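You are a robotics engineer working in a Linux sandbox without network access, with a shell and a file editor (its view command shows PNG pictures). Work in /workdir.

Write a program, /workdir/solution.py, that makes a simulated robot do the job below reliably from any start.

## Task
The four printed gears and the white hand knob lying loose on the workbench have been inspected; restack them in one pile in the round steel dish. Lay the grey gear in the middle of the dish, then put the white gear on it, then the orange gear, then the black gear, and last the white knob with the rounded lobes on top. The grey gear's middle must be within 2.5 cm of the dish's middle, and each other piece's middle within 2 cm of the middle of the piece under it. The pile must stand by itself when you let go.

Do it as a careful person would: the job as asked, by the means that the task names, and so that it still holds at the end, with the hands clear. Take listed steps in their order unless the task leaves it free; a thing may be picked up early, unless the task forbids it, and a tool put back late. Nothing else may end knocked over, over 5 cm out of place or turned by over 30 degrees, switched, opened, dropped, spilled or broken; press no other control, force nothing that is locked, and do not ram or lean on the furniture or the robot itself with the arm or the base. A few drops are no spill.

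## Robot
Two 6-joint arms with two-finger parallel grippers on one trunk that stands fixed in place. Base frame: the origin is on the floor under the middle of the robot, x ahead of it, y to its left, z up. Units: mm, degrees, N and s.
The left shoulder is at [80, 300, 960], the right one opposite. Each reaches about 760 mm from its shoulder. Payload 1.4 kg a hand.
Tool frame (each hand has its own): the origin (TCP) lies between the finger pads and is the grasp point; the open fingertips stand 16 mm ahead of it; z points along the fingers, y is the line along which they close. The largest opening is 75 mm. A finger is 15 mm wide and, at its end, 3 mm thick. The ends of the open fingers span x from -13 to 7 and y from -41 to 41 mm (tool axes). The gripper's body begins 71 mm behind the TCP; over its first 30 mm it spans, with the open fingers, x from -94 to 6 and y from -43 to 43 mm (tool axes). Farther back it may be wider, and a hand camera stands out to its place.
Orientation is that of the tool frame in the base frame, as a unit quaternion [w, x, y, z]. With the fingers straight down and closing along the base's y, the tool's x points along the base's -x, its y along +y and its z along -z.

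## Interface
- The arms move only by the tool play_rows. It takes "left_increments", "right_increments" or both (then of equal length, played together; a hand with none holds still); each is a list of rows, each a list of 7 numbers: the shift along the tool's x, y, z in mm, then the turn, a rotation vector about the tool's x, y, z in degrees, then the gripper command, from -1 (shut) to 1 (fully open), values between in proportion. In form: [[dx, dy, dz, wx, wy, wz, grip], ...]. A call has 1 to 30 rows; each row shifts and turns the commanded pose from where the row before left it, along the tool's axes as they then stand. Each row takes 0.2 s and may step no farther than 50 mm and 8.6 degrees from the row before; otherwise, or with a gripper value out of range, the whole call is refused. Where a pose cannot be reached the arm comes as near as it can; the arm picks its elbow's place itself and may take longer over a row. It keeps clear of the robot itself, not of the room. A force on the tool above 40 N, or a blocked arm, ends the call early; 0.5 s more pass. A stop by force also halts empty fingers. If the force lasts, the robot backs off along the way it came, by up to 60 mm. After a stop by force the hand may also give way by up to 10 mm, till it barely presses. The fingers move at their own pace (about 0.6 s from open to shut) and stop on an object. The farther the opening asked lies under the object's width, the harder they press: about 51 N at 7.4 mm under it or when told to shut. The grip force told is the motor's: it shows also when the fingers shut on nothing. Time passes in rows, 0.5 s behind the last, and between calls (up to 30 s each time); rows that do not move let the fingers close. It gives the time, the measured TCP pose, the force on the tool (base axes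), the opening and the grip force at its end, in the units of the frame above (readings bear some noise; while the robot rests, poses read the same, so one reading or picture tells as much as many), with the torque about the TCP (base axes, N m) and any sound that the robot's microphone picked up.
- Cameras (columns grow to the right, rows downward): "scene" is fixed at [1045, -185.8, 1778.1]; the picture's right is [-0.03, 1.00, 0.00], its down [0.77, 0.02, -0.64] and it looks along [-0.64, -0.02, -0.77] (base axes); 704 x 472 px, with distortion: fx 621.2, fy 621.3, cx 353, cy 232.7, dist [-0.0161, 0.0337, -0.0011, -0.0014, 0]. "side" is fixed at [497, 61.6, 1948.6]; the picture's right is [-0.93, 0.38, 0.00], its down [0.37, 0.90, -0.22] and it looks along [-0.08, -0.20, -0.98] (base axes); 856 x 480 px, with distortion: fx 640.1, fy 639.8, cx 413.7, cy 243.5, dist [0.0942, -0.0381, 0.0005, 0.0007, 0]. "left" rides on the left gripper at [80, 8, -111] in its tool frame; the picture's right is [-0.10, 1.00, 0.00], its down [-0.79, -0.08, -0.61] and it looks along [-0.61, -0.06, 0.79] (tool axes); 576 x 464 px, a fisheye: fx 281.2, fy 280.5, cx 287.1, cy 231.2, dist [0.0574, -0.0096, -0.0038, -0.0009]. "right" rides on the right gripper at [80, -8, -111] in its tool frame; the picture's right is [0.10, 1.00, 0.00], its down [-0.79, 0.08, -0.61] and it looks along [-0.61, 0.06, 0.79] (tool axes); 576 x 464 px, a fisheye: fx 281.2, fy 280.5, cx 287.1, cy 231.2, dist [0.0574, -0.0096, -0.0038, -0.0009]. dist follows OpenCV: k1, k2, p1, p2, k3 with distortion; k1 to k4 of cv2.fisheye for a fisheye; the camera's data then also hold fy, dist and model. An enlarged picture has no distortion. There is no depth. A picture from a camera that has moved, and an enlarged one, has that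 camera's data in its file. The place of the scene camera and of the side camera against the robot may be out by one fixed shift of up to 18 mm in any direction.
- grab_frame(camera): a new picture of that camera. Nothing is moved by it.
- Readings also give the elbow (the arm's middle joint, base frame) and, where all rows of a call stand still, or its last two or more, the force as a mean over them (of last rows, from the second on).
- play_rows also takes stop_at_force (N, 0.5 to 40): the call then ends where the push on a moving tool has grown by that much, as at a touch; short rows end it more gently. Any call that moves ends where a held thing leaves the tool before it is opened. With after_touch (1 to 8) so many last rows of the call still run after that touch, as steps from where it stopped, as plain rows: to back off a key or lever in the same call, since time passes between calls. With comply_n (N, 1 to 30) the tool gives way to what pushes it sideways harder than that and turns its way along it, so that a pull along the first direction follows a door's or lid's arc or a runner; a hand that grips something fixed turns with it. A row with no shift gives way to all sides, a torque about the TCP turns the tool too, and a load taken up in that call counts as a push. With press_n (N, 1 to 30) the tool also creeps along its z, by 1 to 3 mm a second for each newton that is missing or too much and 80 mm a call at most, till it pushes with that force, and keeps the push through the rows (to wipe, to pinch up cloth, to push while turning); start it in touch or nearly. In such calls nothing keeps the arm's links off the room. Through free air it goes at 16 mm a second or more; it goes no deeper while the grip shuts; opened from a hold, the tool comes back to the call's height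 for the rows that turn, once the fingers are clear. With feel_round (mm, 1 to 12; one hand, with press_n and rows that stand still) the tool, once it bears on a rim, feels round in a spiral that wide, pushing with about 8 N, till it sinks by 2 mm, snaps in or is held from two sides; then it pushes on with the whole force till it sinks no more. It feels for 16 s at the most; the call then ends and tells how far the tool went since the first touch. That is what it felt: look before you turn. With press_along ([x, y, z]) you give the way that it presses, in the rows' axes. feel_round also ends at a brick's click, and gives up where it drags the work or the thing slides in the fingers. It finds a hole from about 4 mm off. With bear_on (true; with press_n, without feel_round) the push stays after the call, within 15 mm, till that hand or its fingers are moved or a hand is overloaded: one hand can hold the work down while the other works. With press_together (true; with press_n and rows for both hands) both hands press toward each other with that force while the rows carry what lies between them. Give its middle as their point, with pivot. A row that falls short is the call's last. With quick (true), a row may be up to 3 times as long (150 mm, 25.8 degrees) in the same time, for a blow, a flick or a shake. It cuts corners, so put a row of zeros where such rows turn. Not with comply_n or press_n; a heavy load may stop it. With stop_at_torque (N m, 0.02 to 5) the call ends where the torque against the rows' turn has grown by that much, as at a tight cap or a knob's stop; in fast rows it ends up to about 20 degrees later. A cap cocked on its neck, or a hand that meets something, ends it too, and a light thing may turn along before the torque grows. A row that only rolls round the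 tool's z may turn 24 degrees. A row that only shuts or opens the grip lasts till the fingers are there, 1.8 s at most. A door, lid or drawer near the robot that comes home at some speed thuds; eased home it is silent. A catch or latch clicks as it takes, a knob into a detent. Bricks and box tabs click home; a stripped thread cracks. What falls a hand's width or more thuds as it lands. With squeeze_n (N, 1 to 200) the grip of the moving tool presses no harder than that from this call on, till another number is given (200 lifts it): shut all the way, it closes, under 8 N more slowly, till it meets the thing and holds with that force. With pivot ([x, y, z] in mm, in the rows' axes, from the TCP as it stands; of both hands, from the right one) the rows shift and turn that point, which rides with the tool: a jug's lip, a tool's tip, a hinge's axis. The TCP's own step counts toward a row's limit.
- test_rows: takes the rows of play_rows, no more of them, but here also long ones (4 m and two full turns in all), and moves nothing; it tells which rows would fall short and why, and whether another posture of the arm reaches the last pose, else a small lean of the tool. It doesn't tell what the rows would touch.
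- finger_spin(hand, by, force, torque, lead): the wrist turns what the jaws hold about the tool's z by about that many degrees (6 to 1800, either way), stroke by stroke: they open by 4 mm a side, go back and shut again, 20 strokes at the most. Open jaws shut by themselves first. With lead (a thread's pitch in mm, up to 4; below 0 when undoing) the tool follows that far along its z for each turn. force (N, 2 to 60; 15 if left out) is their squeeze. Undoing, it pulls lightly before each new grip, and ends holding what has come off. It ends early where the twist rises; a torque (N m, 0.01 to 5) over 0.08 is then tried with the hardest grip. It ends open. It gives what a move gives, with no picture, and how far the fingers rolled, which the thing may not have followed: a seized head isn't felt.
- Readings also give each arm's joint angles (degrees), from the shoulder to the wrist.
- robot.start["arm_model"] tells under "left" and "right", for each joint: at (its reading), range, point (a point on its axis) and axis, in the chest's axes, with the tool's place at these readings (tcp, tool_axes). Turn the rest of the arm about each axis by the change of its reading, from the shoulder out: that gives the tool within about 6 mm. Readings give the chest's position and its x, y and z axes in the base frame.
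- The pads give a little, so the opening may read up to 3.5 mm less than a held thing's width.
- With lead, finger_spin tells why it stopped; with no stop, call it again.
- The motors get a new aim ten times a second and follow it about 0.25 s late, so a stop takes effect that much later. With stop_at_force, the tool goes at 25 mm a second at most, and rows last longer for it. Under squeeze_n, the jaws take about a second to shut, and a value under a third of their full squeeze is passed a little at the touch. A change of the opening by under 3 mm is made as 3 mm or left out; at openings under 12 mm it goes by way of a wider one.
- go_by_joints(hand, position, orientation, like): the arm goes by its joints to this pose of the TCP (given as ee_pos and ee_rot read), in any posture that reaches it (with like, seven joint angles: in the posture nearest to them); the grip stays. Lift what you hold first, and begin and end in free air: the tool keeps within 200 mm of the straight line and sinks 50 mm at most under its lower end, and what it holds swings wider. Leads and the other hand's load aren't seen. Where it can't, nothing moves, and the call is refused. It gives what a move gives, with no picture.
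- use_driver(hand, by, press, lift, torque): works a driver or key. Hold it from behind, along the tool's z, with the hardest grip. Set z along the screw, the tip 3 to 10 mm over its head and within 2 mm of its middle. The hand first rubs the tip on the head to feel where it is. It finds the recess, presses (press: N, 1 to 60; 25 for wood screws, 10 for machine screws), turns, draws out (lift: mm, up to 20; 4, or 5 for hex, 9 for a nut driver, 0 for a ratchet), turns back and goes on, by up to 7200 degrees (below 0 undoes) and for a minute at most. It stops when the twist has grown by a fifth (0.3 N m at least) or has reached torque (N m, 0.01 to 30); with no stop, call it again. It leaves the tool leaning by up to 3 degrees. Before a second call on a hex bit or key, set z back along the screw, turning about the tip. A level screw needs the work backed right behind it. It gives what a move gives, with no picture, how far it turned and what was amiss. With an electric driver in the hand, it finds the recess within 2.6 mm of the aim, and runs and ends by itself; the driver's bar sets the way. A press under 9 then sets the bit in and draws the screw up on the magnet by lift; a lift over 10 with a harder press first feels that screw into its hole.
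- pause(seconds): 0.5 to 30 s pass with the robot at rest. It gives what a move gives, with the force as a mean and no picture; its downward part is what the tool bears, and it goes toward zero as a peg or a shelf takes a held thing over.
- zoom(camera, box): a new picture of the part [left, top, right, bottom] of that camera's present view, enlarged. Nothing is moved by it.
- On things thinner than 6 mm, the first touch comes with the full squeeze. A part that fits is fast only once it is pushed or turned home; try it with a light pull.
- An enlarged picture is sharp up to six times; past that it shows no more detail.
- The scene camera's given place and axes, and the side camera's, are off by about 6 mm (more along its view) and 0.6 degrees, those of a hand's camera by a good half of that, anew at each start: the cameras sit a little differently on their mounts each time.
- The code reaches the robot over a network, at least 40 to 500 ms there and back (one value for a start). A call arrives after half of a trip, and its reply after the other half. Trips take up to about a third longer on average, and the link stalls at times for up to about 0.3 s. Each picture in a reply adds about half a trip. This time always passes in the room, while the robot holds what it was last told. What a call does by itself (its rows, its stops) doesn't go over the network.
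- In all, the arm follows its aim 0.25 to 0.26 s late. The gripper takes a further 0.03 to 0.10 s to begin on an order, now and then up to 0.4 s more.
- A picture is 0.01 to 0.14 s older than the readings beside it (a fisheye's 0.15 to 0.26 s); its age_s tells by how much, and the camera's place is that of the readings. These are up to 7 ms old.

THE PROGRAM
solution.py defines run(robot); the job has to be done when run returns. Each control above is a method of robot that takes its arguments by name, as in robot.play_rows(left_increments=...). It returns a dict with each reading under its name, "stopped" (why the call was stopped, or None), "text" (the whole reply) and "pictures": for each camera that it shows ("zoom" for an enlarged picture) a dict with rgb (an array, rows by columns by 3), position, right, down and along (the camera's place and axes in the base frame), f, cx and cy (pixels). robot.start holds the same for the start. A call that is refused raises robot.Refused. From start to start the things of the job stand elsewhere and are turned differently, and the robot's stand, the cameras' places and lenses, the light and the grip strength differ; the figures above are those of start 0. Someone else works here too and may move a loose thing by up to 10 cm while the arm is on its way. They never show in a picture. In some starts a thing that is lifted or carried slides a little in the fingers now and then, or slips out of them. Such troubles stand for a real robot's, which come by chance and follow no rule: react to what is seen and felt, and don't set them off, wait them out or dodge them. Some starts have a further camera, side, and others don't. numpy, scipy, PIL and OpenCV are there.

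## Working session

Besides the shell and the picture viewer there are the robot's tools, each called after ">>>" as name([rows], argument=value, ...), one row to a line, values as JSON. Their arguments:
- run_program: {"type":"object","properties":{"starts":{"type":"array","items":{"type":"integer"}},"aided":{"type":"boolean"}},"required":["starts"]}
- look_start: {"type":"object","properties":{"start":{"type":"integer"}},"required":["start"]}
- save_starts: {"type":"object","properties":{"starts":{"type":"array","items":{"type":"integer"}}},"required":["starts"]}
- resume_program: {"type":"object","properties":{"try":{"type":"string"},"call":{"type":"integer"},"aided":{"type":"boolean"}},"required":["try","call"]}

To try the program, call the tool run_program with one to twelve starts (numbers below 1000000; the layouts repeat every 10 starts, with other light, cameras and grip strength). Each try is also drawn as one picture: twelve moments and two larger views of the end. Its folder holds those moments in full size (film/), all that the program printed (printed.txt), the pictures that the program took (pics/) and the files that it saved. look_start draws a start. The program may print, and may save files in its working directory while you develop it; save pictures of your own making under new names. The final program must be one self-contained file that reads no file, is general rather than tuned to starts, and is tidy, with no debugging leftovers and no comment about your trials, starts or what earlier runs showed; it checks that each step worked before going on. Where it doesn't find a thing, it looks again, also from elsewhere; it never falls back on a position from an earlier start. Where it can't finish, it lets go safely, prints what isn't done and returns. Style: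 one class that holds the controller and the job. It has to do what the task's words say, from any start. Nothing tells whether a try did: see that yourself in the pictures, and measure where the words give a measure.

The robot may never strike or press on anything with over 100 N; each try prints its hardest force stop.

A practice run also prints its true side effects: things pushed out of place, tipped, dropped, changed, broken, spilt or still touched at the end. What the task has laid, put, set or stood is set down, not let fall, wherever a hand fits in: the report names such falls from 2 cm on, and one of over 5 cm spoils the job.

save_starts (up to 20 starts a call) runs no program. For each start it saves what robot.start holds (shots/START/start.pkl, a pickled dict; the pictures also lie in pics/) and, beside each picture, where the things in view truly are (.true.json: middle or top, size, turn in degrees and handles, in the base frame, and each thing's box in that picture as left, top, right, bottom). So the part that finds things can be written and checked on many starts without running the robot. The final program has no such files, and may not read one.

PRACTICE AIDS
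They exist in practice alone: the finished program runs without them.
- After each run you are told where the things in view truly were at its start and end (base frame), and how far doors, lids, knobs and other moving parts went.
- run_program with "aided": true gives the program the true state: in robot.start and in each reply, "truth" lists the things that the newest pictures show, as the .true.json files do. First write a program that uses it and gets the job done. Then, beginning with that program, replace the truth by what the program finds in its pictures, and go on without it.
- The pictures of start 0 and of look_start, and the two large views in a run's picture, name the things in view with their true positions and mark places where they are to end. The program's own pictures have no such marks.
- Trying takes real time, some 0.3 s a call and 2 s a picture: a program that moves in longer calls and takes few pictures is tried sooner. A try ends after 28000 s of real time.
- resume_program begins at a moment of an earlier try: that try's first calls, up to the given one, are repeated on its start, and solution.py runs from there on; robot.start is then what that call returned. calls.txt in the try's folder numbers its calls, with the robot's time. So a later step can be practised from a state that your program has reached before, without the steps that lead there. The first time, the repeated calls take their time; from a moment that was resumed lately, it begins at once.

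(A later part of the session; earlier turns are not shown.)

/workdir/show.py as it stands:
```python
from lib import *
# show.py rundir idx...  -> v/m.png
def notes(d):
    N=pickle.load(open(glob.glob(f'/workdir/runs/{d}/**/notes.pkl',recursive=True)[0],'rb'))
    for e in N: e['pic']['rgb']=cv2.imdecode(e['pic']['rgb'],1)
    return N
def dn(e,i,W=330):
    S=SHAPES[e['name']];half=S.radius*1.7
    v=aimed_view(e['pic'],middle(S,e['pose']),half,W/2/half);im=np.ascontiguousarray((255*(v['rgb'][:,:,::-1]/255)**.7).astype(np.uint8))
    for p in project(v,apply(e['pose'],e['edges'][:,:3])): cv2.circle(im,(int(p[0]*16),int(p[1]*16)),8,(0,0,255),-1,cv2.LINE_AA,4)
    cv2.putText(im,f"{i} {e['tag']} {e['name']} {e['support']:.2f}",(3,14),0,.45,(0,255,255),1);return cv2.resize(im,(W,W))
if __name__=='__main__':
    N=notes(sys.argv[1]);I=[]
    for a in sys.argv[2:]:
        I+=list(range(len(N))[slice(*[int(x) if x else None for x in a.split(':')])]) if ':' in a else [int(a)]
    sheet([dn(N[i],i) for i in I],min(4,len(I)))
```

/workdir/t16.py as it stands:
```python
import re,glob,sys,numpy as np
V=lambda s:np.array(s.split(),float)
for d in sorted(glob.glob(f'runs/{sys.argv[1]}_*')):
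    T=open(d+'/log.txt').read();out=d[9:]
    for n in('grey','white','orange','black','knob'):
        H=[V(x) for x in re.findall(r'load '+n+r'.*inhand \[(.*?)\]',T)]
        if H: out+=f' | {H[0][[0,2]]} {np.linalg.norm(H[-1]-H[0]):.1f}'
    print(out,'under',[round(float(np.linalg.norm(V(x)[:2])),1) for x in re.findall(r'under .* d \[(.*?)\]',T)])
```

>>> run_program(starts=[1,5,6,8,9,11,12,13], aided=true)

```text
start 1: the program ran to its end; ended at 399 s after 286 calls; force stops 0; side effects: none; picture: runs/012_start1/film.png
truly, at the start (base frame, mm): printed gear middle [544.0, -22.0, 931.0], turned -89.0 degrees; scrap dish middle [411.0, 88.0, 941.0], turned -40.0 degrees; printed gear middle [600.0, 47.0, 931.0], turned 125.0 degrees; printed gear middle [565.0, 203.0, 931.0], turned -109.0 degrees; printed gear middle [709.0, -140.0, 931.0], turned -161.0 degrees; printed knob middle [680.0, 228.0, 934.0], turned 175.0 degrees; cross screwdriver middle [675.0, 67.0, 719.0], turned -47.0 degrees; top bench drawer middle [666.0, -13.0, 743.0], slid to 0.0 (shut 0.0, open 380.0)
truly, at the end (base frame, mm): printed gear middle [414.0, 90.0, 945.0], turned -71.0 degrees; scrap dish middle [411.0, 88.0, 941.0], turned -40.0 degrees; printed gear middle [415.0, 90.0, 967.0], turned 143.0 degrees; printed gear middle [415.0, 88.0, 989.0], turned -128.0 degrees; printed gear middle [418.0, 87.0, 1011.0], turned -126.0 degrees; printed knob middle [415.0, 87.0, 1036.0], turned 151.0 degrees
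truly, parts that move: top bench drawer slides from 0 (shut) to 380 (open) mm: 0 at the start, 0 to 0 on the way, 0 at the end; middle bench drawer slides from 0 (shut) to 380 (open) mm: 0 at the start, 0 to 0 on the way, 0 at the end; cleaner pump slides from 0 (shut) to 13 (open) mm: -0 at the start, -0 to -0 on the way, -0 at the end
pile 5 calls 286

start 5: the program ran to its end; ended at 273 s after 228 calls; force stops 0; side effects: none; picture: runs/012_start5/film.png
truly, at the start (base frame, mm): printed gear middle [465.0, -371.0, 931.0], turned 54.0 degrees; scrap dish middle [362.0, -208.0, 941.0], turned -48.0 degrees; printed gear middle [556.0, -214.0, 931.0], turned 75.0 degrees; printed gear middle [545.0, 67.0, 931.0], turned 126.0 degrees; printed gear middle [677.0, -390.0, 931.0], turned 92.0 degrees; printed knob middle [533.0, -41.0, 934.0], turned 25.0 degrees; top bench drawer middle [595.0, -296.0, 743.0], slid to 0.0 (shut 0.0, open 380.0); middle bench drawer middle [595.0, -296.0, 603.0], slid to 0.0 (shut 0.0, open 380.0)
truly, at the end (base frame, mm): printed gear middle [360.0, -209.0, 945.0], turned 81.0 degrees; scrap dish middle [362.0, -208.0, 941.0], turned -48.0 degrees; printed gear middle [360.0, -209.0, 967.0], turned 82.0 degrees; printed gear middle [360.0, -209.0, 989.0], turned 105.0 degrees; printed gear middle [361.0, -209.0, 1011.0], turned 116.0 degrees; printed knob middle [360.0, -209.0, 1036.0], turned 37.0 degrees; pliers middle [494.0, -286.0, 712.0], turned -40.0 degrees
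truly, parts that move: top bench drawer slides from 0 (shut) to 380 (open) mm: 0 at the start, 0 to 0 on the way, 0 at the end; middle bench drawer slides from 0 (shut) to 380 (open) mm: 0 at the start, 0 to 0 on the way, 0 at the end; cleaner pump slides from 0 (shut) to 13 (open) mm: -0 at the start, -0 to -0 on the way, -0 at the end; desk lamp switch slides from 0 (shut) to 2 (open) mm: -0 at the start, -0 to -0 on the way, -0 at the end
pile 5 calls 228

start 6: the program ran to its end; ended at 121 s after 94 calls; force stops 0; side effects: sample is still touched; picture: runs/012_start6/film.png
truly, at the start (base frame, mm): printed gear middle [481.0, -325.0, 931.0], turned -135.0 degrees; scrap dish middle [375.0, -208.0, 941.0], turned -137.0 degrees; printed gear middle [547.0, -275.0, 931.0], turned -23.0 degrees; printed gear middle [491.0, -78.0, 931.0], turned -6.0 degrees; printed gear middle [634.0, -455.0, 931.0], turned 93.0 degrees; printed knob middle [594.0, -49.0, 934.0], turned -132.0 degrees; top bench drawer middle [595.0, -296.0, 743.0], slid to 0.0 (shut 0.0, open 380.0); middle bench drawer middle [595.0, -296.0, 603.0], slid to 0.0 (shut 0.0, open 380.0)
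truly, at the end (base frame, mm): printed gear middle [523.0, -386.0, 931.0], turned -127.0 degrees; scrap dish middle [375.0, -208.0, 941.0], turned -137.0 degrees; printed gear middle [439.0, -156.0, 982.0], turned -16.0 degrees; printed gear middle [491.0, -78.0, 931.0], turned -6.0 degrees; printed gear middle [634.0, -455.0, 931.0], turned 93.0 degrees; printed knob middle [594.0, -49.0, 934.0], turned -132.0 degrees; job card middle [813.0, -276.0, 920.0], turned -42.0 degrees; ink pad middle [870.0, -106.0, 928.0], turned -45.0 degrees
truly, parts that move: top bench drawer slides from 0 (shut) to 380 (open) mm: 0 at the start, 0 to 0 on the way, 0 at the end; middle bench drawer slides from 0 (shut) to 380 (open) mm: 0 at the start, 0 to 0 on the way, 0 at the end
Setback: the dish is not where it was.
Setback: the dish is not where it was.
Setback: the dish is not where it was.
Setback: the dish is not where it was.
pile 0 calls 94

start 8: the program ran to its end; ended at 372 s after 218 calls; force stops 0; side effects: none; picture: runs/012_start8/film.png
truly, at the start (base frame, mm): printed gear middle [553.0, -346.0, 931.0], turned 123.0 degrees; scrap dish middle [461.0, -165.0, 941.0], turned -56.0 degrees; printed gear middle [665.0, -231.0, 931.0], turned 93.0 degrees; printed gear middle [542.0, 2.0, 931.0], turned 49.0 degrees; printed gear middle [645.0, -383.0, 931.0], turned 76.0 degrees; printed knob middle [634.0, -6.0, 934.0], turned 129.0 degrees; top bench drawer middle [666.0, -296.0, 743.0], slid to 0.0 (shut 0.0, open 380.0)
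truly, at the end (base frame, mm): printed gear middle [463.0, -166.0, 945.0], turned 149.0 degrees; scrap dish middle [461.0, -165.0, 941.0], turned -56.0 degrees; printed gear middle [465.0, -166.0, 967.0], turned 94.0 degrees; printed gear middle [466.0, -166.0, 989.0], turned 30.0 degrees; printed gear middle [465.0, -166.0, 1011.0], turned 103.0 degrees; printed knob middle [465.0, -166.0, 1036.0], turned 133.0 degrees
truly, parts that move: top bench drawer slides from 0 (shut) to 380 (open) mm: 0 at the start, 0 to 0 on the way, 0 at the end; middle bench drawer slides from 0 (shut) to 380 (open) mm: 0 at the start, 0 to 0 on the way, 0 at the end; cleaner pump slides from 0 (shut) to 13 (open) mm: -0 at the start, -0 to -0 on the way, -0 at the end; desk lamp switch slides from 0 (shut) to 2 (open) mm: -0 at the start, -0 to -0 on the way, -0 at the end
Setback: the orange gear is not where it was.
pile 5 calls 218

start 9: the program ran to its end; ended at 296 s after 203 calls; force stops 0; side effects: none; picture: runs/012_start9/film.png
truly, at the start (base frame, mm): printed gear middle [524.0, -353.0, 931.0], turned -23.0 degrees; scrap dish middle [392.0, -142.0, 941.0], turned 45.0 degrees; printed gear middle [602.0, -252.0, 931.0], turned -71.0 degrees; printed gear middle [468.0, -33.0, 931.0], turned 137.0 degrees; printed gear middle [654.0, -425.0, 931.0], turned 111.0 degrees; printed knob middle [580.0, -16.0, 934.0], turned 10.0 degrees; pliers middle [494.0, -286.0, 712.0], turned -40.0 degrees; top bench drawer middle [595.0, -296.0, 743.0], slid to 0.0 (shut 0.0, open 380.0); middle bench drawer middle [595.0, -296.0, 603.0], slid to 0.0 (shut 0.0, open 380.0)
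truly, at the end (base frame, mm): printed gear middle [394.0, -144.0, 945.0], turned 10.0 degrees; scrap dish middle [392.0, -142.0, 941.0], turned 45.0 degrees; printed gear middle [396.0, -143.0, 967.0], turned -51.0 degrees; printed gear middle [396.0, -144.0, 989.0], turned 117.0 degrees; printed gear middle [395.0, -144.0, 1011.0], turned 148.0 degrees; printed knob middle [394.0, -142.0, 1036.0], turned -11.0 degrees
truly, parts that move: top bench drawer slides from 0 (shut) to 380 (open) mm: 0 at the start, 0 to 0 on the way, 0 at the end; middle bench drawer slides from 0 (shut) to 380 (open) mm: 0 at the start, 0 to 0 on the way, 0 at the end; cleaner pump slides from 0 (shut) to 13 (open) mm: -0 at the start, -0 to -0 on the way, -0 at the end; desk lamp switch slides from 0 (shut) to 2 (open) mm: -0 at the start, -0 to -0 on the way, -0 at the end
pile 5 calls 203

start 11: the program ran to its end; ended at 287 s after 209 calls; force stops 0; side effects: none; picture: runs/012_start11/film.png
truly, at the start (base frame, mm): printed gear middle [544.0, -22.0, 931.0], turned -89.0 degrees; scrap dish middle [411.0, 88.0, 941.0], turned -40.0 degrees; printed gear middle [600.0, 47.0, 931.0], turned 125.0 degrees; printed gear middle [565.0, 203.0, 931.0], turned -109.0 degrees; printed gear middle [709.0, -140.0, 931.0], turned -161.0 degrees; printed knob middle [680.0, 228.0, 934.0], turned 175.0 degrees; cross screwdriver middle [675.0, 67.0, 719.0], turned -47.0 degrees; top bench drawer middle [666.0, -13.0, 743.0], slid to 0.0 (shut 0.0, open 380.0)
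truly, at the end (base frame, mm): printed gear middle [412.0, 90.0, 945.0], turned -72.0 degrees; scrap dish middle [411.0, 88.0, 941.0], turned -40.0 degrees; printed gear middle [413.0, 92.0, 967.0], turned 141.0 degrees; printed gear middle [412.0, 92.0, 989.0], turned -129.0 degrees; printed gear middle [412.0, 92.0, 1011.0], turned -124.0 degrees; printed knob middle [414.0, 92.0, 1036.0], turned 153.0 degrees
truly, parts that move: top bench drawer slides from 0 (shut) to 380 (open) mm: 0 at the start, 0 to 0 on the way, 0 at the end; middle bench drawer slides from 0 (shut) to 380 (open) mm: 0 at the start, 0 to 0 on the way, 0 at the end; cleaner pump slides from 0 (shut) to 13 (open) mm: -0 at the start, -0 to -0 on the way, -0 at the end
pile 5 calls 209

start 12: the program ran to its end; ended at 257 s after 201 calls; force stops 0; side effects: none; picture: runs/012_start12/film.png
truly, at the start (base frame, mm): printed gear middle [475.0, -361.0, 931.0], turned -71.0 degrees; scrap dish middle [391.0, -234.0, 941.0], turned -123.0 degrees; printed gear middle [585.0, -205.0, 931.0], turned 94.0 degrees; printed gear middle [453.0, -21.0, 931.0], turned 11.0 degrees; printed gear middle [651.0, -403.0, 931.0], turned -33.0 degrees; printed knob middle [553.0, -79.0, 934.0], turned -6.0 degrees; top bench drawer middle [595.0, -296.0, 743.0], slid to 0.0 (shut 0.0, open 380.0); middle bench drawer middle [595.0, -296.0, 603.0], slid to 0.0 (shut 0.0, open 380.0)
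truly, at the end (base frame, mm): printed gear middle [391.0, -233.0, 945.0], turned -53.0 degrees; scrap dish middle [391.0, -234.0, 941.0], turned -123.0 degrees; printed gear middle [391.0, -233.0, 967.0], turned 95.0 degrees; printed gear middle [391.0, -233.0, 989.0], turned -12.0 degrees; printed gear middle [391.0, -233.0, 1011.0], turned -13.0 degrees; printed knob middle [392.0, -234.0, 1036.0], turned 7.0 degrees; pliers middle [494.0, -286.0, 712.0], turned -40.0 degrees
truly, parts that move: top bench drawer slides from 0 (shut) to 380 (open) mm: 0 at the start, 0 to 0 on the way, 0 at the end; middle bench drawer slides from 0 (shut) to 380 (open) mm: 0 at the start, 0 to 0 on the way, 0 at the end; cleaner pump slides from 0 (shut) to 13 (open) mm: -0 at the start, -0 to -0 on the way, -0 at the end
pile 5 calls 201

start 13: the program ran to its end; ended at 270 s after 195 calls; force stops 0; side effects: none; picture: runs/012_start13/film.png
truly, at the start (base frame, mm): printed gear middle [544.0, 165.0, 931.0], turned 146.0 degrees; scrap dish middle [479.0, 312.0, 941.0], turned 57.0 degrees; printed gear middle [697.0, 304.0, 931.0], turned 139.0 degrees; printed gear middle [559.0, 523.0, 931.0], turned 38.0 degrees; printed gear middle [672.0, 63.0, 931.0], turned -78.0 degrees; printed knob middle [617.0, 406.0, 934.0], turned 140.0 degrees
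truly, at the end (base frame, mm): printed gear middle [479.0, 313.0, 945.0], turned 162.0 degrees; scrap dish middle [479.0, 312.0, 941.0], turned 57.0 degrees; printed gear middle [481.0, 314.0, 967.0], turned 163.0 degrees; printed gear middle [481.0, 312.0, 989.0], turned 16.0 degrees; printed gear middle [483.0, 313.0, 1011.0], turned -55.0 degrees; printed knob middle [482.0, 313.0, 1036.0], turned 154.0 degrees
truly, parts that move: top bench drawer slides from 0 (shut) to 380 (open) mm: 0 at the start, 0 to 0 on the way, 0 at the end; middle bench drawer slides from 0 (shut) to 380 (open) mm: 0 at the start, 0 to 0 on the way, 0 at the end; cleaner pump slides from 0 (shut) to 13 (open) mm: -0 at the start, -0 to -0 on the way, -0 at the end
pile 5 calls 195
```

```bash
cd /workdir; cut -c1-230 runs/012_start6/log.txt | grep -v nudge | head -120
```

```text
1 3   move left [ 397.8  303.  1015. ] err [12.1  0.1 -1.1  0.  -3.4 -0. ]
2 5   move right [ 289.9 -375.9 1015. ] err [-1.2  0.8 -2.6  0.  -0.   0.1]
3 9   move left [ 281.1  454.9 1030. ] err [ 0.6  0.1 -1.5 -0.2  0.5 -0.2]
4 12   move right [ 281.1 -454.9 1030. ] err [-1.6  1.1 -2.   0.2  1.   0.3]
5 12 TRUTH [(481, -325, 931, 0), (375, -208, 941, 0), (547, -275, 931, 0), (491, -78, 931, 0), (634, -455, 931, 0), (594, -49, 934, 0)]
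6 12 bench dish [ 360.9 -216.2  919. ] 0.57  #0
7 12 bench knob [581.3 -57.1 919.5] 0.67  #1
8 12 bench grey gear [477.5 -82.9 921.9] 0.68  #2
9 12 bench grey gear [ 618.6 -463.4  920.5] 0.72  #3
10 12 bench grey gear [ 531.7 -280.2  922.5] 0.71  #4
11 12 bench grey gear [ 465.7 -330.7  922. ] 0.68  #5
11 12 plan grey gear [ 461.8 -333.4  948.7] 0.31 lean 28 head 7 
12 23   move right [ 461.8 -333.4 1003.7] err [-5.5 -1.7  0.8 -0.1  0.6 -0.9]
14 24 fingers None [ 2.5 -2.1 -3.1] 0.82  
14 24 locate grey gear [ 541.1 -275.2  905. ] 0.68 d [ 75.   57.7 -15. ] tilt [-3.6  2.1] #6
14 24 plan grey gear [ 461.2 -333.5  948.5] 0.34 lean 34 head 7 
15 28   move right [ 461.2 -333.5  993.6] err [-3.  -1.   1.   0.3  0.1  0.4]
16 30   move right [ 461.2 -333.5  970.5] err [-0.7 -0.1  3.9  0.3 -0.3  0.5]
18 31 locate grey gear [ 469.9 -337.1  921.2] 0.65 d [ 3.8 -4.2  1.2] tilt [-0.4  0.4] #7
25 39 locate grey gear [ 466.4 -334.8  919.6] 0.64 d [ 0.3 -1.9 -0.4] tilt [-0.1  0.2] #8
25 39 grip grey gear [13.7 -1.9 25.7] 0.9  
30 46 load grey gear [ 460.3 -331.2  934.2] 0.69 inhand [ 4.1  0.1 11.9] tilt [-0.4  1.7] gap 22.4 #9
30 46 direct grey gear [0. 0. 0.] 0.44  
31 50   move right [ 357.2 -216.4 1005.9] err [-0.1 -1.6 -4.3 -0.3  1.3 -0.2]
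33 51 locate dish [ 336.7 -223.   904.5] 0.06 d [-24.2  -7.8 -15.5] tilt [ 0. -0.] #10
33 51 SETBACK RuntimeError: the dish is not where it was
34 51 TRUTH [(523, -386, 931, 0), (375, -208, 941, 0), (439, -156, 982, 2), (491, -78, 931, 0), (634, -455, 931, 0), (594, -49, 934, 0)]
36 56   move right [ 357.  -217.9 1026.6] err [-0.4 -1.5 -0.1  0.  -0.1 -0.1]
37 58   move right [ 462.3 -333.5 1008.9] err [-2.9  1.5 -0.2 -0.4  0.1 -0.3]
38 58 TRUTH [(523, -386, 931, 0), (375, -208, 941, 0), (544, -273, 991, 0), (491, -78, 931, 0), (634, -455, 931, 0), (594, -49, 934, 0)]
39 58 bench dish [ 361.  -217.7  917.6] 0.57  #11
40 58 bench knob [581.3 -57.2 919.4] 0.68  #12
41 58 bench grey gear [477.6 -83.2 921.6] 0.66  #13
42 58 bench grey gear [ 544.8 -344.1  922. ] 0.16  #14
43 58 bench grey gear [ 429.2 -916.8  919.7] 0.16  #15
44 58 bench grey gear [ 432.8 -834.9  920. ] 0.2  #16
45 58 bench grey gear [ 161.5 -906.8  930.4] 0.0  #17
46 58 bench grey gear [307.9 194.5 918.1] 0.09  #18
47 58 bench grey gear [ 474.  -929.9  920.2] 0.1  #19
48 58 bench grey gear [ 139.7 -953.5  921.1] 0.03  #20
49 58 bench grey gear [ 251.4 -910.5  930.4] 0.0  #21
50 58 bench grey gear [ 417.  -470.1  920.4] 0.09  #22
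50 58 direct grey gear [0. 0. 0.] 0.44  
51 72   move right [ 357.2 -216.6 1005.9] err [ 0.6 -2.6 -3.8 -0.3  0.8 -0. ]
53 74 locate dish [ 338.1 -221.6  903.2] 0.08 d [-22.8  -6.2 -16.8] tilt [ 0.  -0.1] #23
53 74 SETBACK RuntimeError: the dish is not where it was
54 74 TRUTH [(523, -386, 931, 0), (375, -208, 941, 0), (440, -158, 983, 1), (491, -78, 931, 0), (634, -455, 931, 0), (594, -49, 934, 0)]
56 78   move right [ 357.6 -219.1 1027. ] err [-0.  -1.1 -1.3  0.   0.  -0.1]
57 81   move right [ 462.3 -333.5 1008.9] err [-3.5 -0.1  1.6 -0.1  0.  -0.2]
58 81 TRUTH [(523, -386, 931, 0), (375, -208, 941, 0), (543, -275, 993, 0), (491, -78, 931, 0), (634, -455, 931, 0), (594, -49, 934, 0)]
59 81 bench dish [ 361.  -218.   917.3] 0.58  #24
60 81 bench knob [581.4 -57.4 919.1] 0.68  #25
61 81 bench grey gear [477.6 -83.1 921.7] 0.66  #26
62 81 bench grey gear [ 544.7 -347.3  922.7] 0.17  #27
63 81 bench grey gear [ 427.9 -920.4  921.4] 0.15  #28
64 81 bench grey gear [ 425.4 -850.9  918.4] 0.0  #29
65 81 bench grey gear [ 504.6 -376.7  921.6] 0.11  #30
66 81 bench grey gear [ 404.6 -486.8  920.2] 0.1  #31
67 81 bench grey gear [ 161.5 -906.8  930.4] 0.0  #32
68 81 bench grey gear [ 451.7 -923.1  920.8] 0.09  #33
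69 81 bench grey gear [ 199.2 -926.   930.4] 0.0  #34
70 81 bench grey gear [307.4 193.4 917.9] 0.08  #35
70 81 direct grey gear [0. 0. 0.] 0.44  
71 96   move right [ 357.2 -216.6 1005.9] err [-1.  -2.  -4.5 -0.2  1.  -0.1]
73 97 locate dish [ 325.1 -211.2  913.5] 0.08 d [-35.8   4.3  -6.5] tilt [-0. -0.] #36
73 97 SETBACK RuntimeError: the dish is not where it was
74 97 TRUTH [(523, -386, 931, 0), (375, -208, 941, 0), (438, -157, 982, 2), (491, -78, 931, 0), (634, -455, 931, 0), (594, -49, 934, 0)]
76 102   move right [ 356.1 -218.3 1026.5] err [-2.1 -0.8 -4.7 -0.2  0.5 -0. ]
77 105   move right [ 462.3 -333.5 1008.9] err [-2.9  1.1 -0.2 -0.   0.3 -0.2]
78 105 TRUTH [(523, -386, 931, 0), (375, -208, 941, 0), (544, -274, 991, 0), (491, -78, 931, 0), (634, -455, 931, 0), (594, -49, 934, 0)]
79 105 bench dish [ 361.  -217.5  917.8] 0.57  #37
80 105 bench knob [581.4 -57.4 919.1] 0.68  #38
81 105 bench grey gear [477.6 -83.1 921.8] 0.67  #39
82 105 bench grey gear [ 545.  -345.7  921.2] 0.16  #40
83 105 bench grey gear [ 430.  -917.2  920.6] 0.14  #41
84 105 bench grey gear [ 427.  -845.1  918.4] 0.0  #42
85 105 bench grey gear [ 197.9 -922.8  930.4] 0.0  #43
86 105 bench grey gear [ 144.6 -925.7  930.4] 0.0  #44
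87 105 bench grey gear [184.  272.  918.7] 0.1  #45
88 105 bench grey gear [ 474.6 -931.   921. ] 0.1  #46
89 105 bench grey gear [307.7 194.6 919.1] 0.08  #47
90 105 bench grey gear [ 283.3 -901.3  930.4] 0.0  #48
90 105 direct grey gear [0. 0. 0.] 0.44  
91 118   move right [ 357.2 -216.6 1005.9] err [ 0.5 -0.9 -4.8 -0.3  1.1  0.1]
93 120 locate dish [ 324.  -233.7  919.1] 0.1 d [-36.8 -18.4  -0.9] tilt [ 0. -0.] #49
93 120 SETBACK RuntimeError: the dish is not where it was
94 120 TRUTH [(523, -386, 931, 0), (375, -208, 941, 0), (439, -156, 982, 2), (491, -78, 931, 0), (634, -455, 931, 0), (594, -49, 934, 0)]
```

View /workdir/runs/012_start6/film.png

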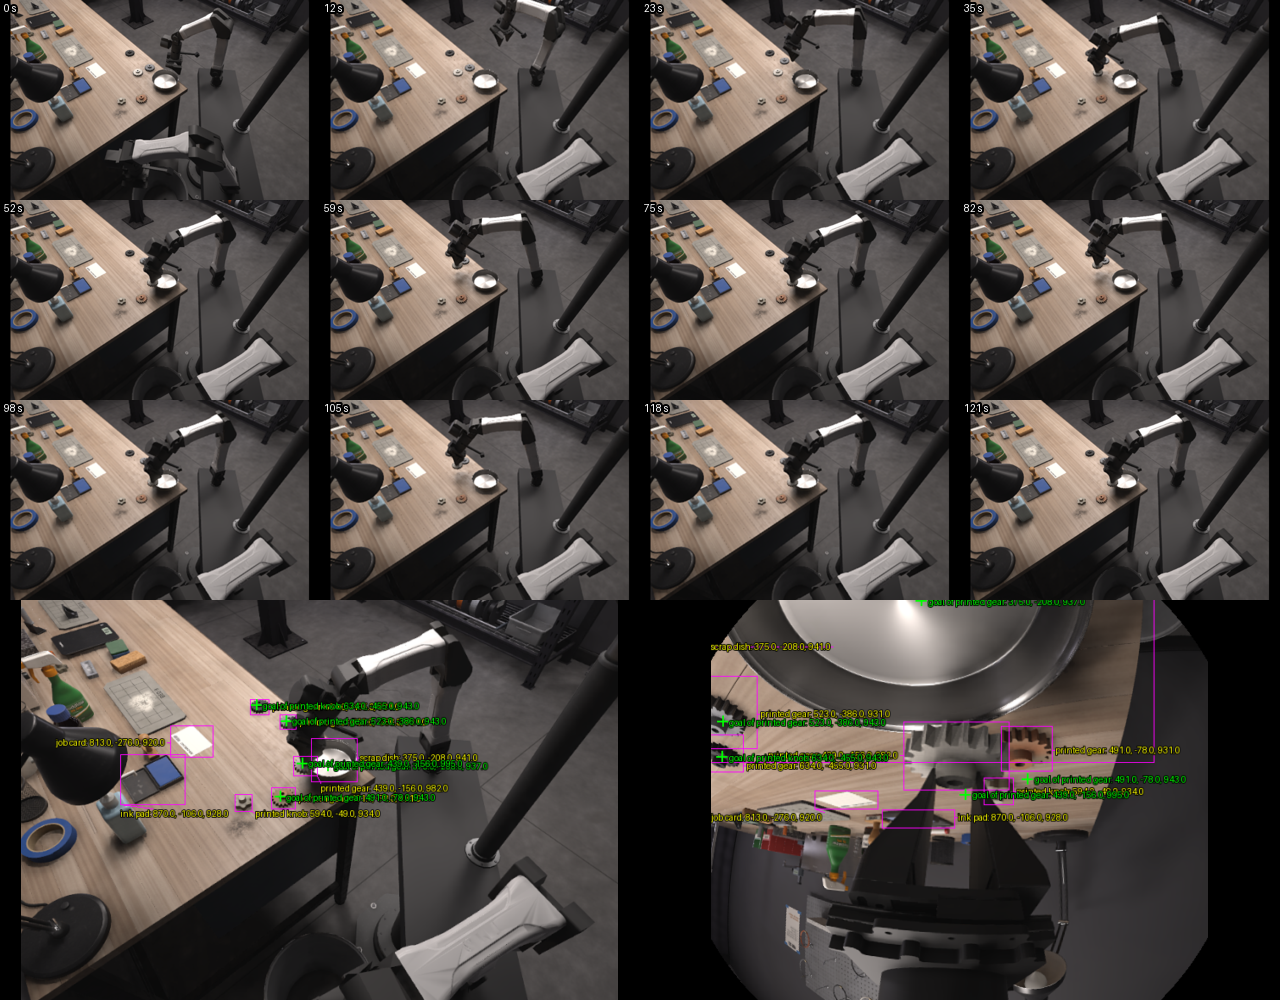

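```bash
cd /workdir; for d in runs/00[78]_* runs/012_*; do echo -n "$d "; grep -m1 ' locate ' $d/log.txt | cut -c1-120; done; python3 t16.py 012; for s in 1 5 8 9 11 12 13; do echo == $s; grep -E ' (grip|down|SETBACK|STOPPED|relay|slide|fingers) ' runs/012_start$s/log.txt | grep -v fingers | cut -c1-80 | paste - - - ; done
```

```text
runs/007_start2 14 20 locate grey gear [ 481.1 -362.9  923.3] 0.63 d [-4.4 -5.1  3.3] tilt [-0.9 -2.4] #6
runs/007_start4 14 24 locate grey gear [ 488.6 -319.7  919.7] 0.59 d [-6.2 -2.1 -0.3] tilt [-1.3  0.1] #6
runs/008_start0 14 21 locate grey gear [ 507.4 -293.8  920.5] 0.56 d [-3.7 -6.5  0.5] tilt [ 0.9 -1. ] #6
runs/008_start1 16 29 locate grey gear [546.3  -9.  929.4] 0.61 d [-2.2 13.   9.4] tilt [ 3.2 -1. ] #7
runs/008_start10 14 23 locate grey gear [ 508.5 -295.3  921. ] 0.58 d [10.1 14.5  1. ] tilt [ 0.3 -1. ] #6
runs/008_start11 14 26 locate grey gear [544.8  -9.9 927.8] 0.53 d [-0.6 14.2  7.8] tilt [ 3.2 -1.2] #6
runs/008_start12 14 22 locate grey gear [ 480.7 -363.5  922.8] 0.62 d [-20.2  -0.9   2.8] tilt [-1.  -2.1] #6
runs/008_start13 14 27 locate grey gear [548.3 164.  923.1] 0.71 d [-4.  -2.2  3.1] tilt [ 1.3 -1.8] #6
runs/008_start3 14 23 locate grey gear [548.  163.4 922.4] 0.67 d [ 9.2 -2.3  2.4] tilt [ 1.4 -1.7] #6
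runs/008_start5 14 21 locate grey gear [ 460.6 -370.7  913.7] 0.54 d [-10.5   9.9  -6.3] tilt [-1.8  3.7] #6
runs/008_start6 14 24 locate grey gear [ 475.8 -326.6  912.5] 0.67 d [ 9.7  6.3 -7.5] tilt [-3.3  3. ] #6
runs/008_start7 14 22 locate grey gear [ 553.8 -302.   917.8] 0.57 d [ 4.9  3.2 -2.2] tilt [0.4 0.8] #6
runs/008_start8 14 28 locate grey gear [ 553.9 -344.9  919.1] 0.68 d [23.1  4.  -0.9] tilt [0.8 0.2] #6
runs/008_start9 18 31 locate grey gear [ 572.1 -330.1  918.8] 0.16 d [53.1 19.9 -1.2] tilt [2.6 1.4] #8
runs/012_start1 15 30 locate grey gear [543.1 -10.6 929.8] 0.6 d [-5.4 11.5  9.8] tilt [ 3.5 -1.5] #6
runs/012_start11 14 26 locate grey gear [543.7 -10.  929.6] 0.51 d [-1.7 14.   9.6] tilt [ 3.5 -1.7] #6
runs/012_start12 14 23 locate grey gear [ 480.4 -363.6  922.7] 0.62 d [-20.5  -1.    2.7] tilt [-1.  -2.2] #6
runs/012_start13 14 26 locate grey gear [547.7 165.1 923.7] 0.69 d [-4.6 -1.   3.7] tilt [ 1.8 -1.7] #6
runs/012_start5 15 22 locate grey gear [ 461.4 -371.   912.1] 0.54 d [-9.8  9.6 -7.9] tilt [-1.9  3.5] #7
runs/012_start6 14 24 locate grey gear [ 541.1 -275.2  905. ] 0.68 d [ 75.   57.7 -15. ] tilt [-3.6  2.1] #6
runs/012_start8 14 28 locate grey gear [ 554.7 -344.2  919.1] 0.66 d [23.9  4.7 -0.9] tilt [ 1.2 -0.1] #6
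runs/012_start9 14 28 locate grey gear [ 525.8 -352.8  919.8] 0.66 d [ 6.8 -2.7 -0.2] tilt [-1.1  0.2] #6
start1 | [ 3.6 12.5] 0.0 | [ 2.3 12.6] 0.1 | [ 3.4 12.5] 0.2 | [ 4.  14.7] 0.5 | [ 4.7 13.9] 3.0 under [2.2, 0.1, 0.3, 0.3, 3.0]
start11 | [ 4.1 12.9] 0.2 | [ 4.7 11.4] 0.4 | [ 4.1 12.7] 0.2 | [ 5.6 10.2] 0.2 | [ 4.4 13.6] 1.7 under [1.9, 0.9, 0.3, 0.7, 1.7]
start12 | [ 1.7 13.3] 0.2 | [ 3.2 12.4] 0.1 | [ 3.3 12.1] 0.2 | [ 3.2 12.7] 0.1 | [ 3.5 14.9] 0.7 under [0.7, 0.5, 0.1, 0.2, 3.0]
start13 | [ 2.4 12.8] 0.2 | [ 4.4 10.8] 0.1 | [ 2.4 13. ] 0.1 | [ 3.3 12.1] 0.2 | [ 3.5 15.4] 2.0 under [0.4, 0.3, 0.1, 0.1, 3.8]
start5 | [ 3.3 13.4] 0.1 | [ 2.8 13. ] 0.2 | [ 3.9 12.2] 0.2 | [ 5. 11.] 0.0 | [ 3.5 16. ] 0.3 under [0.3, 0.0, 0.2, 0.2, 1.8]
start6 | [ 4.1 11.9] 0.0 under []
start8 | [ 3.2 12.2] 0.1 | [ 4.  12.9] 0.2 | [ 1.9 13.4] 0.1 | [ 4.7 10.8] 0.1 | [ 5.  12.6] 0.4 under [1.1, 0.0, 0.0, 0.2, 4.3]
start9 | [ 2.5 12.8] 0.1 | [ 2.5 13. ] 0.2 | [ 3.6 12.2] 0.1 | [ 4.3 11.2] 0.0 | [ 3.9 15.2] 2.5 under [1.2, 0.2, 0.1, 0.2, 3.5]
== 1
26 43 grip grey gear [14.1 -1.7 25.7] 0.85  	44 65 down grey gear [ 1.4 -0.1  0.4] 0.36  	64 101 grip white gear [14.6  0.5 24.4] 0.9  
82 125 down white gear [ 1.6 -0.4  0.1] 0.81  	101 148 grip orange gear [12.4 -0.3 26.7] 0.85  	119 172 down orange gear [-0.1  0.6  1.1] 0.56  
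126 179 down orange gear [-0.8 -1.  -0. ] 0.07  	149 215 grip black gear [19.9 -1.1 18.6] 0.6  	156 223 grip black gear [19.  -0.4 19.8] 0.65  
162 229 grip black gear [17.1  0.3 22.4] 0.9  	179 254 down black gear [0.1 0.6 0.1] 0.62  	201 290 grip knob [19.3  1.8 25.3] 0.8  
222 319 down knob [0.5 1.5 1.8] 3.11  	233 331 down knob [-0.8  0.7  1.9] 4.27  	247 347 down knob [ 7.1 -4.4  3.5] 11.53  
256 358 down knob [ 0.1 -0.6  1.5] 9.03  	268 371 down knob [-1.3  5.5  1.1] 1.71  	277 381 down knob [-0.9 -0.6  0.3] 0.53  
== 5
26 33 grip grey gear [11.4 -0.5 28. ] 0.75  	44 53 down grey gear [-0.4 -0.4  0.9] 0.54  	64 75 grip white gear [10.6 -0.3 28.2] 0.75  
81 96 down white gear [-0.3 -0.1  0.1] 0.35  	102 121 grip orange gear [15.9 -2.4 24.1] 0.9  	122 145 down orange gear [ 0.4  0.3 -0.2] 0.57  
141 169 grip black gear [16.6 -0.9 23.4] 0.9  	161 194 down black gear [ 1.2  0.1 -0.2] 0.35  	184 220 grip knob [14.4 -2.1 28.8] 0.75  
201 241 down knob [0.6 0.3 0.6] 4.32  	207 247 down knob [-0.1 -1.   0.8] 4.81  	219 258 down knob [-1.2 -0.9 -0.1] 2.82  
== 8
26 46 grip grey gear [12.8  0.1 26.3] 0.85  	43 72 down grey gear [-1.3 -0.8  0.1] 0.85  	62 103 grip white gear [16.3  0.6 24.8] 0.8  
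80 133 down white gear [ 1.9 -0.   0.4] 1.64  	92 154 SETBACK RuntimeError: the orange gear is not where it was	116 199 grip orange gear [ 9.3 -0.3 28.2] 0.75  
133 226 down orange gear [ 0.7 -0.8 -0.1] 0.14  	154 260 grip black gear [16.5  0.3 22.9] 0.8  	172 290 down black gear [0.3 0.3 0. ] 0.58  
191 322 grip knob [18.3  0.7 23.5] 0.95  	209 352 down knob [0.1 0.  0.3] 0.1  	
== 9
25 41 grip grey gear [11.  -0.4 27.6] 0.8  	44 65 down grey gear [ 1.7 -0.5  0.2] 0.8  	62 89 grip white gear [12.8  0.5 26.5] 0.75  
79 111 down white gear [ 1.1 -0.1  0.2] 0.28  	100 138 grip orange gear [11.4 -1.1 28.1] 0.75  	116 160 down orange gear [ 0.5 -0.3 -0.2] 0.89  
137 190 grip black gear [15.9 -0.5 23.7] 0.95  	156 217 down black gear [-0.5 -0.4  0.2] 0.68  	176 251 grip knob [18.  -0.2 24. ] 0.95  
193 274 down knob [1.5 0.1 0.3] 2.32  		
== 11
26 38 grip grey gear [14.8 -0.3 26. ] 0.85  	44 59 down grey gear [-0.   0.5  0.4] 1.29  	62 80 grip white gear [17.6  0.8 22.7] 0.8  
80 102 down white gear [1.4 0.9 0.1] 0.82  	101 134 grip orange gear [13.6  0.6 26.8] 0.8  	119 155 down orange gear [-0.9 -0.6  0.1] 0.48  
139 187 grip black gear [18.5 -0.3 21.3] 0.75  	156 210 down black gear [0.1 0.4 0. ] 0.96  	176 242 grip knob [17.9  1.2 23.8] 0.95  
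193 265 down knob [-2.8  0.7 -0.4] 2.52  	200 272 down knob [ 0.2 -0.4 -0.3] 2.11  	
== 12
25 34 grip grey gear [ 7.3  0.4 28.7] 0.75  	42 54 down grey gear [0.5 0.5 0.2] 0.17  	61 78 grip white gear [10.8  0.7 28.9] 0.7  
78 100 down white gear [-0.2 -0.1  0.2] 0.88  	96 122 grip orange gear [12.5 -1.  26.4] 0.85  	113 142 down orange gear [ 0.  -0.2 -0. ] 0.65  
130 164 grip black gear [12.5  1.4 27.3] 0.6  	138 172 grip black gear [14.9 -0.8 24.8] 0.9  	155 196 down black gear [ 0.2  0.5 -0.2] 0.26  
175 221 grip knob [14.9  0.8 27.4] 0.9  	192 242 down knob [ 1.  -1.   0.1] 0.05  	
== 13
25 39 grip grey gear [10.2 -0.8 27.8] 0.8  	42 60 down grey gear [0.3 0.8 0.2] 0.76  	62 86 grip white gear [17.4 -0.2 21.7] 0.8  
80 110 down white gear [2.1 0.3 0.2] 1.06  	97 132 grip orange gear [13.   0.4 26.4] 0.8  	114 154 down orange gear [-0.3 -1.2  0. ] 0.53  
132 180 grip black gear [17.2  0.6 21.7] 0.9  	149 204 down black gear [1.7 0.6 0. ] 0.22  	169 230 grip knob [14.7 -0.2 27.5] 0.9  
186 253 down knob [ 1.7  0.9 -0.9] 1.45  		
```

```bash
cd /workdir && awk '$1>=186' runs/012_start1/log.txt | cut -c1-150
```

```text
186 269   move right [ 281.1 -455.  1030.2] err [ 0.9 -0.5 -1.   0.2 -0.2  0.2]
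187 276   move left [ 679.5  232.3 1003.7] err [-0.2  3.6  4.7 -0.4 -0.5  0.8]
189 277 fingers None [ 0.1  0.1 -0.3] 0.66  
189 277 locate knob [679.3 232.7 921.3] 0.61 d [-7.2  1.1  1.3] tilt [ 1.7 -0.8] #58
189 277 plan knob [679.5 232.3 948.7] 0.35 lean 50 head -6 
190 280   move left [679.5 232.3 988.7] err [ 0.2  1.7 -9.3 -0.2  0.8  0.3]
191 281   move left [679.5 232.3 974.7] err [-0.4  2.1 -9.6 -0.2  1.   0.3]
193 282 locate knob [686.7 231.9 920.7] 0.55 d [0.2 0.3 0.7] tilt [ 0.2 -0.3] #59
194 284    nudge [ 0.5 -2.   2.7] got [ 0.4 -0.7  0.8] F [-3.2, 0.8, -2.7] J3 56.0
195 285    nudge [ 0.1 -1.1 -8.1] got [ 1.2 -2.8 -2.1] F [6.6, -0.7, 0.7] J3 56.9
196 286    nudge [-0.8  1.2 -7.1] got [-0.9 -0.1 -9.5] F [12.9, -1.8, 2.4] J3 59.1
197 287    nudge [-0.1  1.3 -3. ] got [-1.   0.3 -2. ] F [-7.1, 0.4, -2.0] J3 59.3
198 288    nudge [ 0.7  1.  -3. ] got [0.6 0.6 0.6] F [2.2, 0.2, -0.3] J3 59.3
199 289    nudge [ 0.2  0.5 -3. ] got [ 0.9  0.6 -1.4] F [10.7, -2.8, 2.4] J3 59.9
201 290 locate knob [686.8 233.5 918.8] 0.55 d [ 0.3  2.  -1.2] tilt [-0.7  4.4] #60
201 290 grip knob [19.3  1.8 25.3] 0.8  
203 293    nudge [ 0.  0. 13.] got [-2.8  0.7  3.9] F [-2.8, -0.5, -3.5] J3 58.9
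204 294    nudge [0.  0.  9.1] got [-0.1  0.2  8.5] F [-0.4, 0.2, -2.4] J3 57.1
206 296 load knob [683.2 230.8 933.4] 0.55 inhand [ 4.7  0.1 13.9] tilt [0.5 0.5] gap 18.0 #61
206 296 direct knob [0. 0. 0.] 0.17  
207 302   move left [ 410.6   96.5 1083.1] err [ 3.7 -0.2 -2.4  0.3  0.1 -0. ]
209 304 locate black gear [428.   88.5 999.5] 0.6 d [10.2 -4.1 -0.5] tilt [-1.3 -2.9] #62
209 304 load knob [ 411.7   95.7 1050.7] 0.5 inhand [ 5.9 -1.  15.5] tilt [ 6.3 10.5] gap 18.0 #63
210 308   move left [ 408.8   98.9 1075.4] err [-0.6  1.4 -6.5  0.4  1.1  0.3]
211 309   move left [ 408.8   98.9 1069.4] err [-0.7  1.3 -4.1  0.3  1.1  0.3]
213 310 locate black gear [ 418.1   94.5 1000.6] 0.55 d [0.2 1.9 0.6] tilt [ 0.5 -0.3] #64
213 310 load knob [ 415.4   93.8 1035. ] 0.45 inhand [ 6.9  0.1 13.5] tilt [-3.   0.8] gap 18.0 #65
214 312    nudge [ 2.5 -1.2 -1.8] got [ 3.  -1.4 -1.8] F [2.6, -0.2, 0.9] J3 117.2
215 313    nudge [-1.4 -0.5 -5.7] got [-1.  -0.5 -6.2] F [4.0, -2.6, 3.4] J3 118.7
216 314    nudge [-0.6 -0.1 -3. ] got [ 0.   0.1 -0.5] F [2.3, -0.8, 1.6] J3 118.7
217 315    nudge [-0.6 -0.2 -3. ] got [-0.4 -0.3 -2.7] F [1.1, 0.3, 2.1] J3 119.3
218 316    nudge [-0.3  0.1 -2.7] got [ 0.3 -0.7  0. ] F [2.9, -1.2, 2.5] J3 119.8
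219 317    nudge [-0.6  0.6 -2.7] got [ 0.6 -0.5 -0.2] F [3.3, -0.7, 2.5] J3 120.2
220 318    nudge [-1.   1.  -2.5] got [ 0.2  0.3 -0.1] F [2.6, -2.3, 2.5] J3 120.3
222 319 locate black gear [ 418.9   90.9 1000. ] 0.49 d [ 1.  -1.7 -0. ] tilt [0.3 0.2] #66
222 319 load knob [ 418.4   94.1 1023.8] 0.41 inhand [ 7.2  0.5 13.1] tilt [-1.2 -2.9] gap 18.0 #67
222 319 down knob [0.5 1.5 1.8] 3.11  
223 321    nudge [ 0.  0. 12.] got [-4.8  3.2 -0.7] F [-0.9, 2.7, -2.0] J3 118.6
224 323    nudge [ 0.   0.  12.7] got [ 0.7 -0.3 14.6] F [-1.1, 1.6, -3.7] J3 115.4
225 324    nudge [ 4.5 -5.  -3.2] got [ 4.2 -3.9 -0.1] F [-0.6, 0.9, -0.5] J3 117.1
226 325    nudge [-0.5 -0.4 -7.8] got [ 0.1  0.3 -7.3] F [0.7, -0.3, 1.9] J3 118.8
227 326    nudge [-0.6 -0.6 -4.1] got [-0.6 -0.5 -2.9] F [1.1, 1.2, 1.9] J3 119.6
228 327    nudge [-0.1 -0.2 -3. ] got [ 0.  -0.2 -2.5] F [0.9, -0.3, 2.5] J3 120.1
229 328    nudge [-0.1 -0.1 -3. ] got [ 1.1 -1.6 -0.5] F [4.3, -2.2, 2.5] J3 120.9
230 329    nudge [-1.   1.2 -3. ] got [ 1.2  0.4 -0.1] F [2.2, -1.9, 3.6] J3 121.2
231 330    nudge [-1.9  0.9 -3. ] got [-0.6 -1.  -0.2] F [4.3, -0.9, 3.3] J3 121.3
233 331 locate black gear [419.2  91.  999.9] 0.47 d [ 1.4 -1.6 -0.1] tilt [-0.  0.] #68
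233 331 load knob [ 417.1   93.3 1023.9] 0.5 inhand [ 8.5  0.8 11.1] tilt [-1.3 -4.1] gap 18.0 #69
233 331 down knob [-0.8  0.7  1.9] 4.27  
234 334    nudge [ 0.  0. 12.] got [-4.1  3.  -1. ] F [-1.8, 1.3, -3.1] J3 119.8
235 335    nudge [ 0.  0. 13.] got [-1.8  1.3  8.5] F [0.0, -0.3, -2.2] J3 117.1
236 336   move left [ 412.5   94.4 1075.8] err [-2.8  2.9 -1.6  0.4 -0.2 -0.1]
237 337   move left [ 412.5   94.4 1069.8] err [-1.3  2.5  2.7  0.3 -0.2  0. ]
239 339 locate black gear [ 419.4   94.2 1000.1] 0.6 d [1.5 1.6 0.1] tilt [-0.2 -0.1] #70
239 339 load knob [ 418.1   92.5 1042.9] 0.41 inhand [ 6.8  1.4 13.5] tilt [-0.5 -0.8] gap 18.0 #71
240 341    nudge [-0.2  0.1 -6.6] got [-0.2  0.6 -8.7] F [-0.4, -1.5, 3.5] J3 113.7
241 342    nudge [ 0.1 -0.4 -6.1] got [ 0.2 -0.8 -5.5] F [-0.3, -0.5, 1.5] J3 115.0
242 343    nudge [-0.1  0.3 -3.3] got [ 1.  -0.4 -3.7] F [-0.1, -0.3, 2.7] J3 115.6
243 344    nudge [-0.9  0.6 -3. ] got [ 0.3 -0.6 -1.7] F [-3.1, 2.7, -1.9] J3 116.1
244 345    nudge [-1.1  1.1 -2. ] got [-0.2 -0.1  0. ] F [-0.2, 0.0, 0.6] J3 116.1
245 346    nudge [-0.9  1.2 -2. ] got [ 0.1  0.4 -0.1] F [-0.4, -0.8, 1.1] J3 116.2
247 347 locate black gear [ 417.5   92.4 1000. ] 0.5 d [-0.4 -0.2  0. ] tilt [ 0.1 -0. ] #72
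247 347 load knob [ 425.    88.3 1025.5] 0.64 inhand [ 3.4  0.6 15.4] tilt [ -4.5 -10.6] gap 18.0 #73
247 347 down knob [ 7.1 -4.4  3.5] 11.53  
248 349    nudge [ 0.  0. 12.] got [-3.8  2.9  1. ] F [-3.1, 1.5, -2.8] J3 114.5
249 350    nudge [ 0.  0. 11.] got [ 0.3  0.3 11.9] F [-1.5, 0.9, -3.0] J3 111.8
250 352    nudge [-3.   0.6 -3.6] got [-3.5 -0.7 -2.7] F [-4.1, 3.8, -3.5] J3 111.5
251 354    nudge [ 1.2  1.6 -6.5] got [ 1.1  3.1 -4.3] F [1.8, -0.2, 1.6] J3 112.4
252 354    nudge [ 0.3 -0.9 -4.3] got [-0.1 -1.  -3. ] F [-1.8, 2.2, 0.8] J3 113.1
253 356    nudge [ 0.4 -0.1 -3. ] got [ 1.2 -0.1 -2.1] F [-0.6, -1.5, 1.1] J3 113.9
254 356    nudge [-0.5 -0.  -3. ] got [ 0.3 -0.1 -2.3] F [0.7, -2.3, 2.4] J3 114.5
256 358 locate black gear [418.5  91.7 999.8] 0.48 d [ 0.7 -0.9 -0.2] tilt [-0.3 -0. ] #74
256 358 load knob [ 417.9   92.  1023.5] 0.65 inhand [ 3.4 -0.6 15.5] tilt [-4.8 -7.7] gap 18.0 #75
256 358 down knob [ 0.1 -0.6  1.5] 9.03  
257 360    nudge [ 0.  0. 12.] got [-1.8  0.4  5.5] F [-2.2, 1.6, -3.1] J3 112.8
258 362   move left [ 410.    97.9 1075.7] err [-2.4  1.6 -3.5 -0.1 -0.1  0. ]
259 363   move left [ 410.    97.9 1069.7] err [-1.2  1.8  0.9 -0.1 -0.1  0.1]
261 364 locate black gear [417.8  92.5 999.7] 0.57 d [-0.  -0.1 -0.3] tilt [-0.4  0.2] #76
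261 364 load knob [ 419.9   90.6 1039.5] 0.5 inhand [ 1.3 -1.7 20.4] tilt [-0.1  1.3] gap 18.0 #77
262 366    nudge [-2.   2.  -4.5] got [-1.1  1.1 -3.8] F [0.7, -0.2, 2.5] J3 98.4
263 367    nudge [-0.7  0.4 -6.8] got [-1.8  0.4 -6.6] F [1.8, -0.8, 3.6] J3 99.4
264 368    nudge [ 0.8  0.  -3.5] got [ 0.5  0.8 -2.8] F [1.9, -1.3, 2.8] J3 100.0
265 369    nudge [ 0.4 -0.6 -3. ] got [-0.1 -0.8 -3.5] F [0.4, -0.4, 2.7] J3 100.8
266 370    nudge [ 0.5  0.  -1.4] got [ 0.8  0.1 -0.8] F [-0.2, -1.0, 2.4] J3 101.1
268 371 locate black gear [ 417.1   91.6 1000.1] 0.5 d [-0.8 -1.   0.1] tilt [ 0.1 -0. ] #78
268 371 load knob [ 416.5   98.1 1023.1] 0.59 inhand [ 2.9  0.5 16.3] tilt [1.7 0.2] gap 18.0 #79
268 371 down knob [-1.3  5.5  1.1] 1.71  
269 374    nudge [ 0.  0. 12.] got [-0.7  0.2  3.7] F [0.6, 1.2, -0.9] J3 100.1
270 375    nudge [0.  0.  8.3] got [ 1.5 -0.3 12.1] F [-3.0, 1.8, -3.3] J3 97.7
271 376    nudge [ 0.3 -5.2 -4.2] got [ 1.2 -3.7 -1.5] F [2.7, -1.1, 2.9] J3 98.4
272 377    nudge [-0.9 -1.5 -3.3] got [-0.5 -1.2 -4.7] F [1.8, -0.6, 2.4] J3 99.3
273 378    nudge [-0.3  0.3 -5.5] got [-1.3 -0.2 -6.5] F [-1.5, 1.7, -1.3] J3 100.5
274 379    nudge [ 0.7  0.4 -3. ] got [-0.2  0.1 -2.3] F [0.1, -1.1, 1.1] J3 100.9
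275 380    nudge [ 0.9  0.4 -2.8] got [ 1.2  0.4 -1.8] F [1.0, -1.4, 1.2] J3 101.5
277 381 locate black gear [418.5  93.  999.9] 0.48 d [ 0.6  0.4 -0.1] tilt [-0.2  0.1] #80
277 381 load knob [ 417.    92.  1022.3] 0.65 inhand [ 2.9  0.5 16.3] tilt [0.1 0.5] gap 18.0 #81
277 381 down knob [-0.9 -0.6  0.3] 0.53  
279 385    nudge [ 0.  0. 10.] got [-0.3  0.4  5.3] F [-1.6, 1.0, -2.6] J3 100.4
280 386    nudge [ 0.   0.  20.8] got [-0.2  0.1 22. ] F [-1.6, 1.1, -3.6] J3 95.8
282 387 locate knob [ 414.    94.  1022.1] 0.56 d [-3.   2.   0.1] tilt [ 0.  -0.6] #82
282 387 under black gear [ 420.7   91.4 1000. ] 0.45 d [ 2.8 -1.2  0. ] tilt [0.  0.2] #83
283 394   move left [ 281.1  454.8 1030.2] err [-0.  -0.8 -1.5 -0.1 -0.3  0. ]
284 394 pile knob [ 415.9   77.2 1030.8] 0.63 d [  1.8 -16.    8.8] tilt [0.8 0.2] #84
285 394 TRUTH [(414, 90, 945, 0), (411, 88, 941, 0), (415, 90, 967, 0), (415, 88, 989, 0), (418, 87, 1011, 0), (415, 87, 1036, 0)]
286 394 bench dish [413.7  86.7 924.3] 0.5  #85
```

```bash
cd /workdir && python3 show.py 012_start1 60 61 63 65 67 69 71 73 75 77 81 82 83 84
```

```text
(no output)
```

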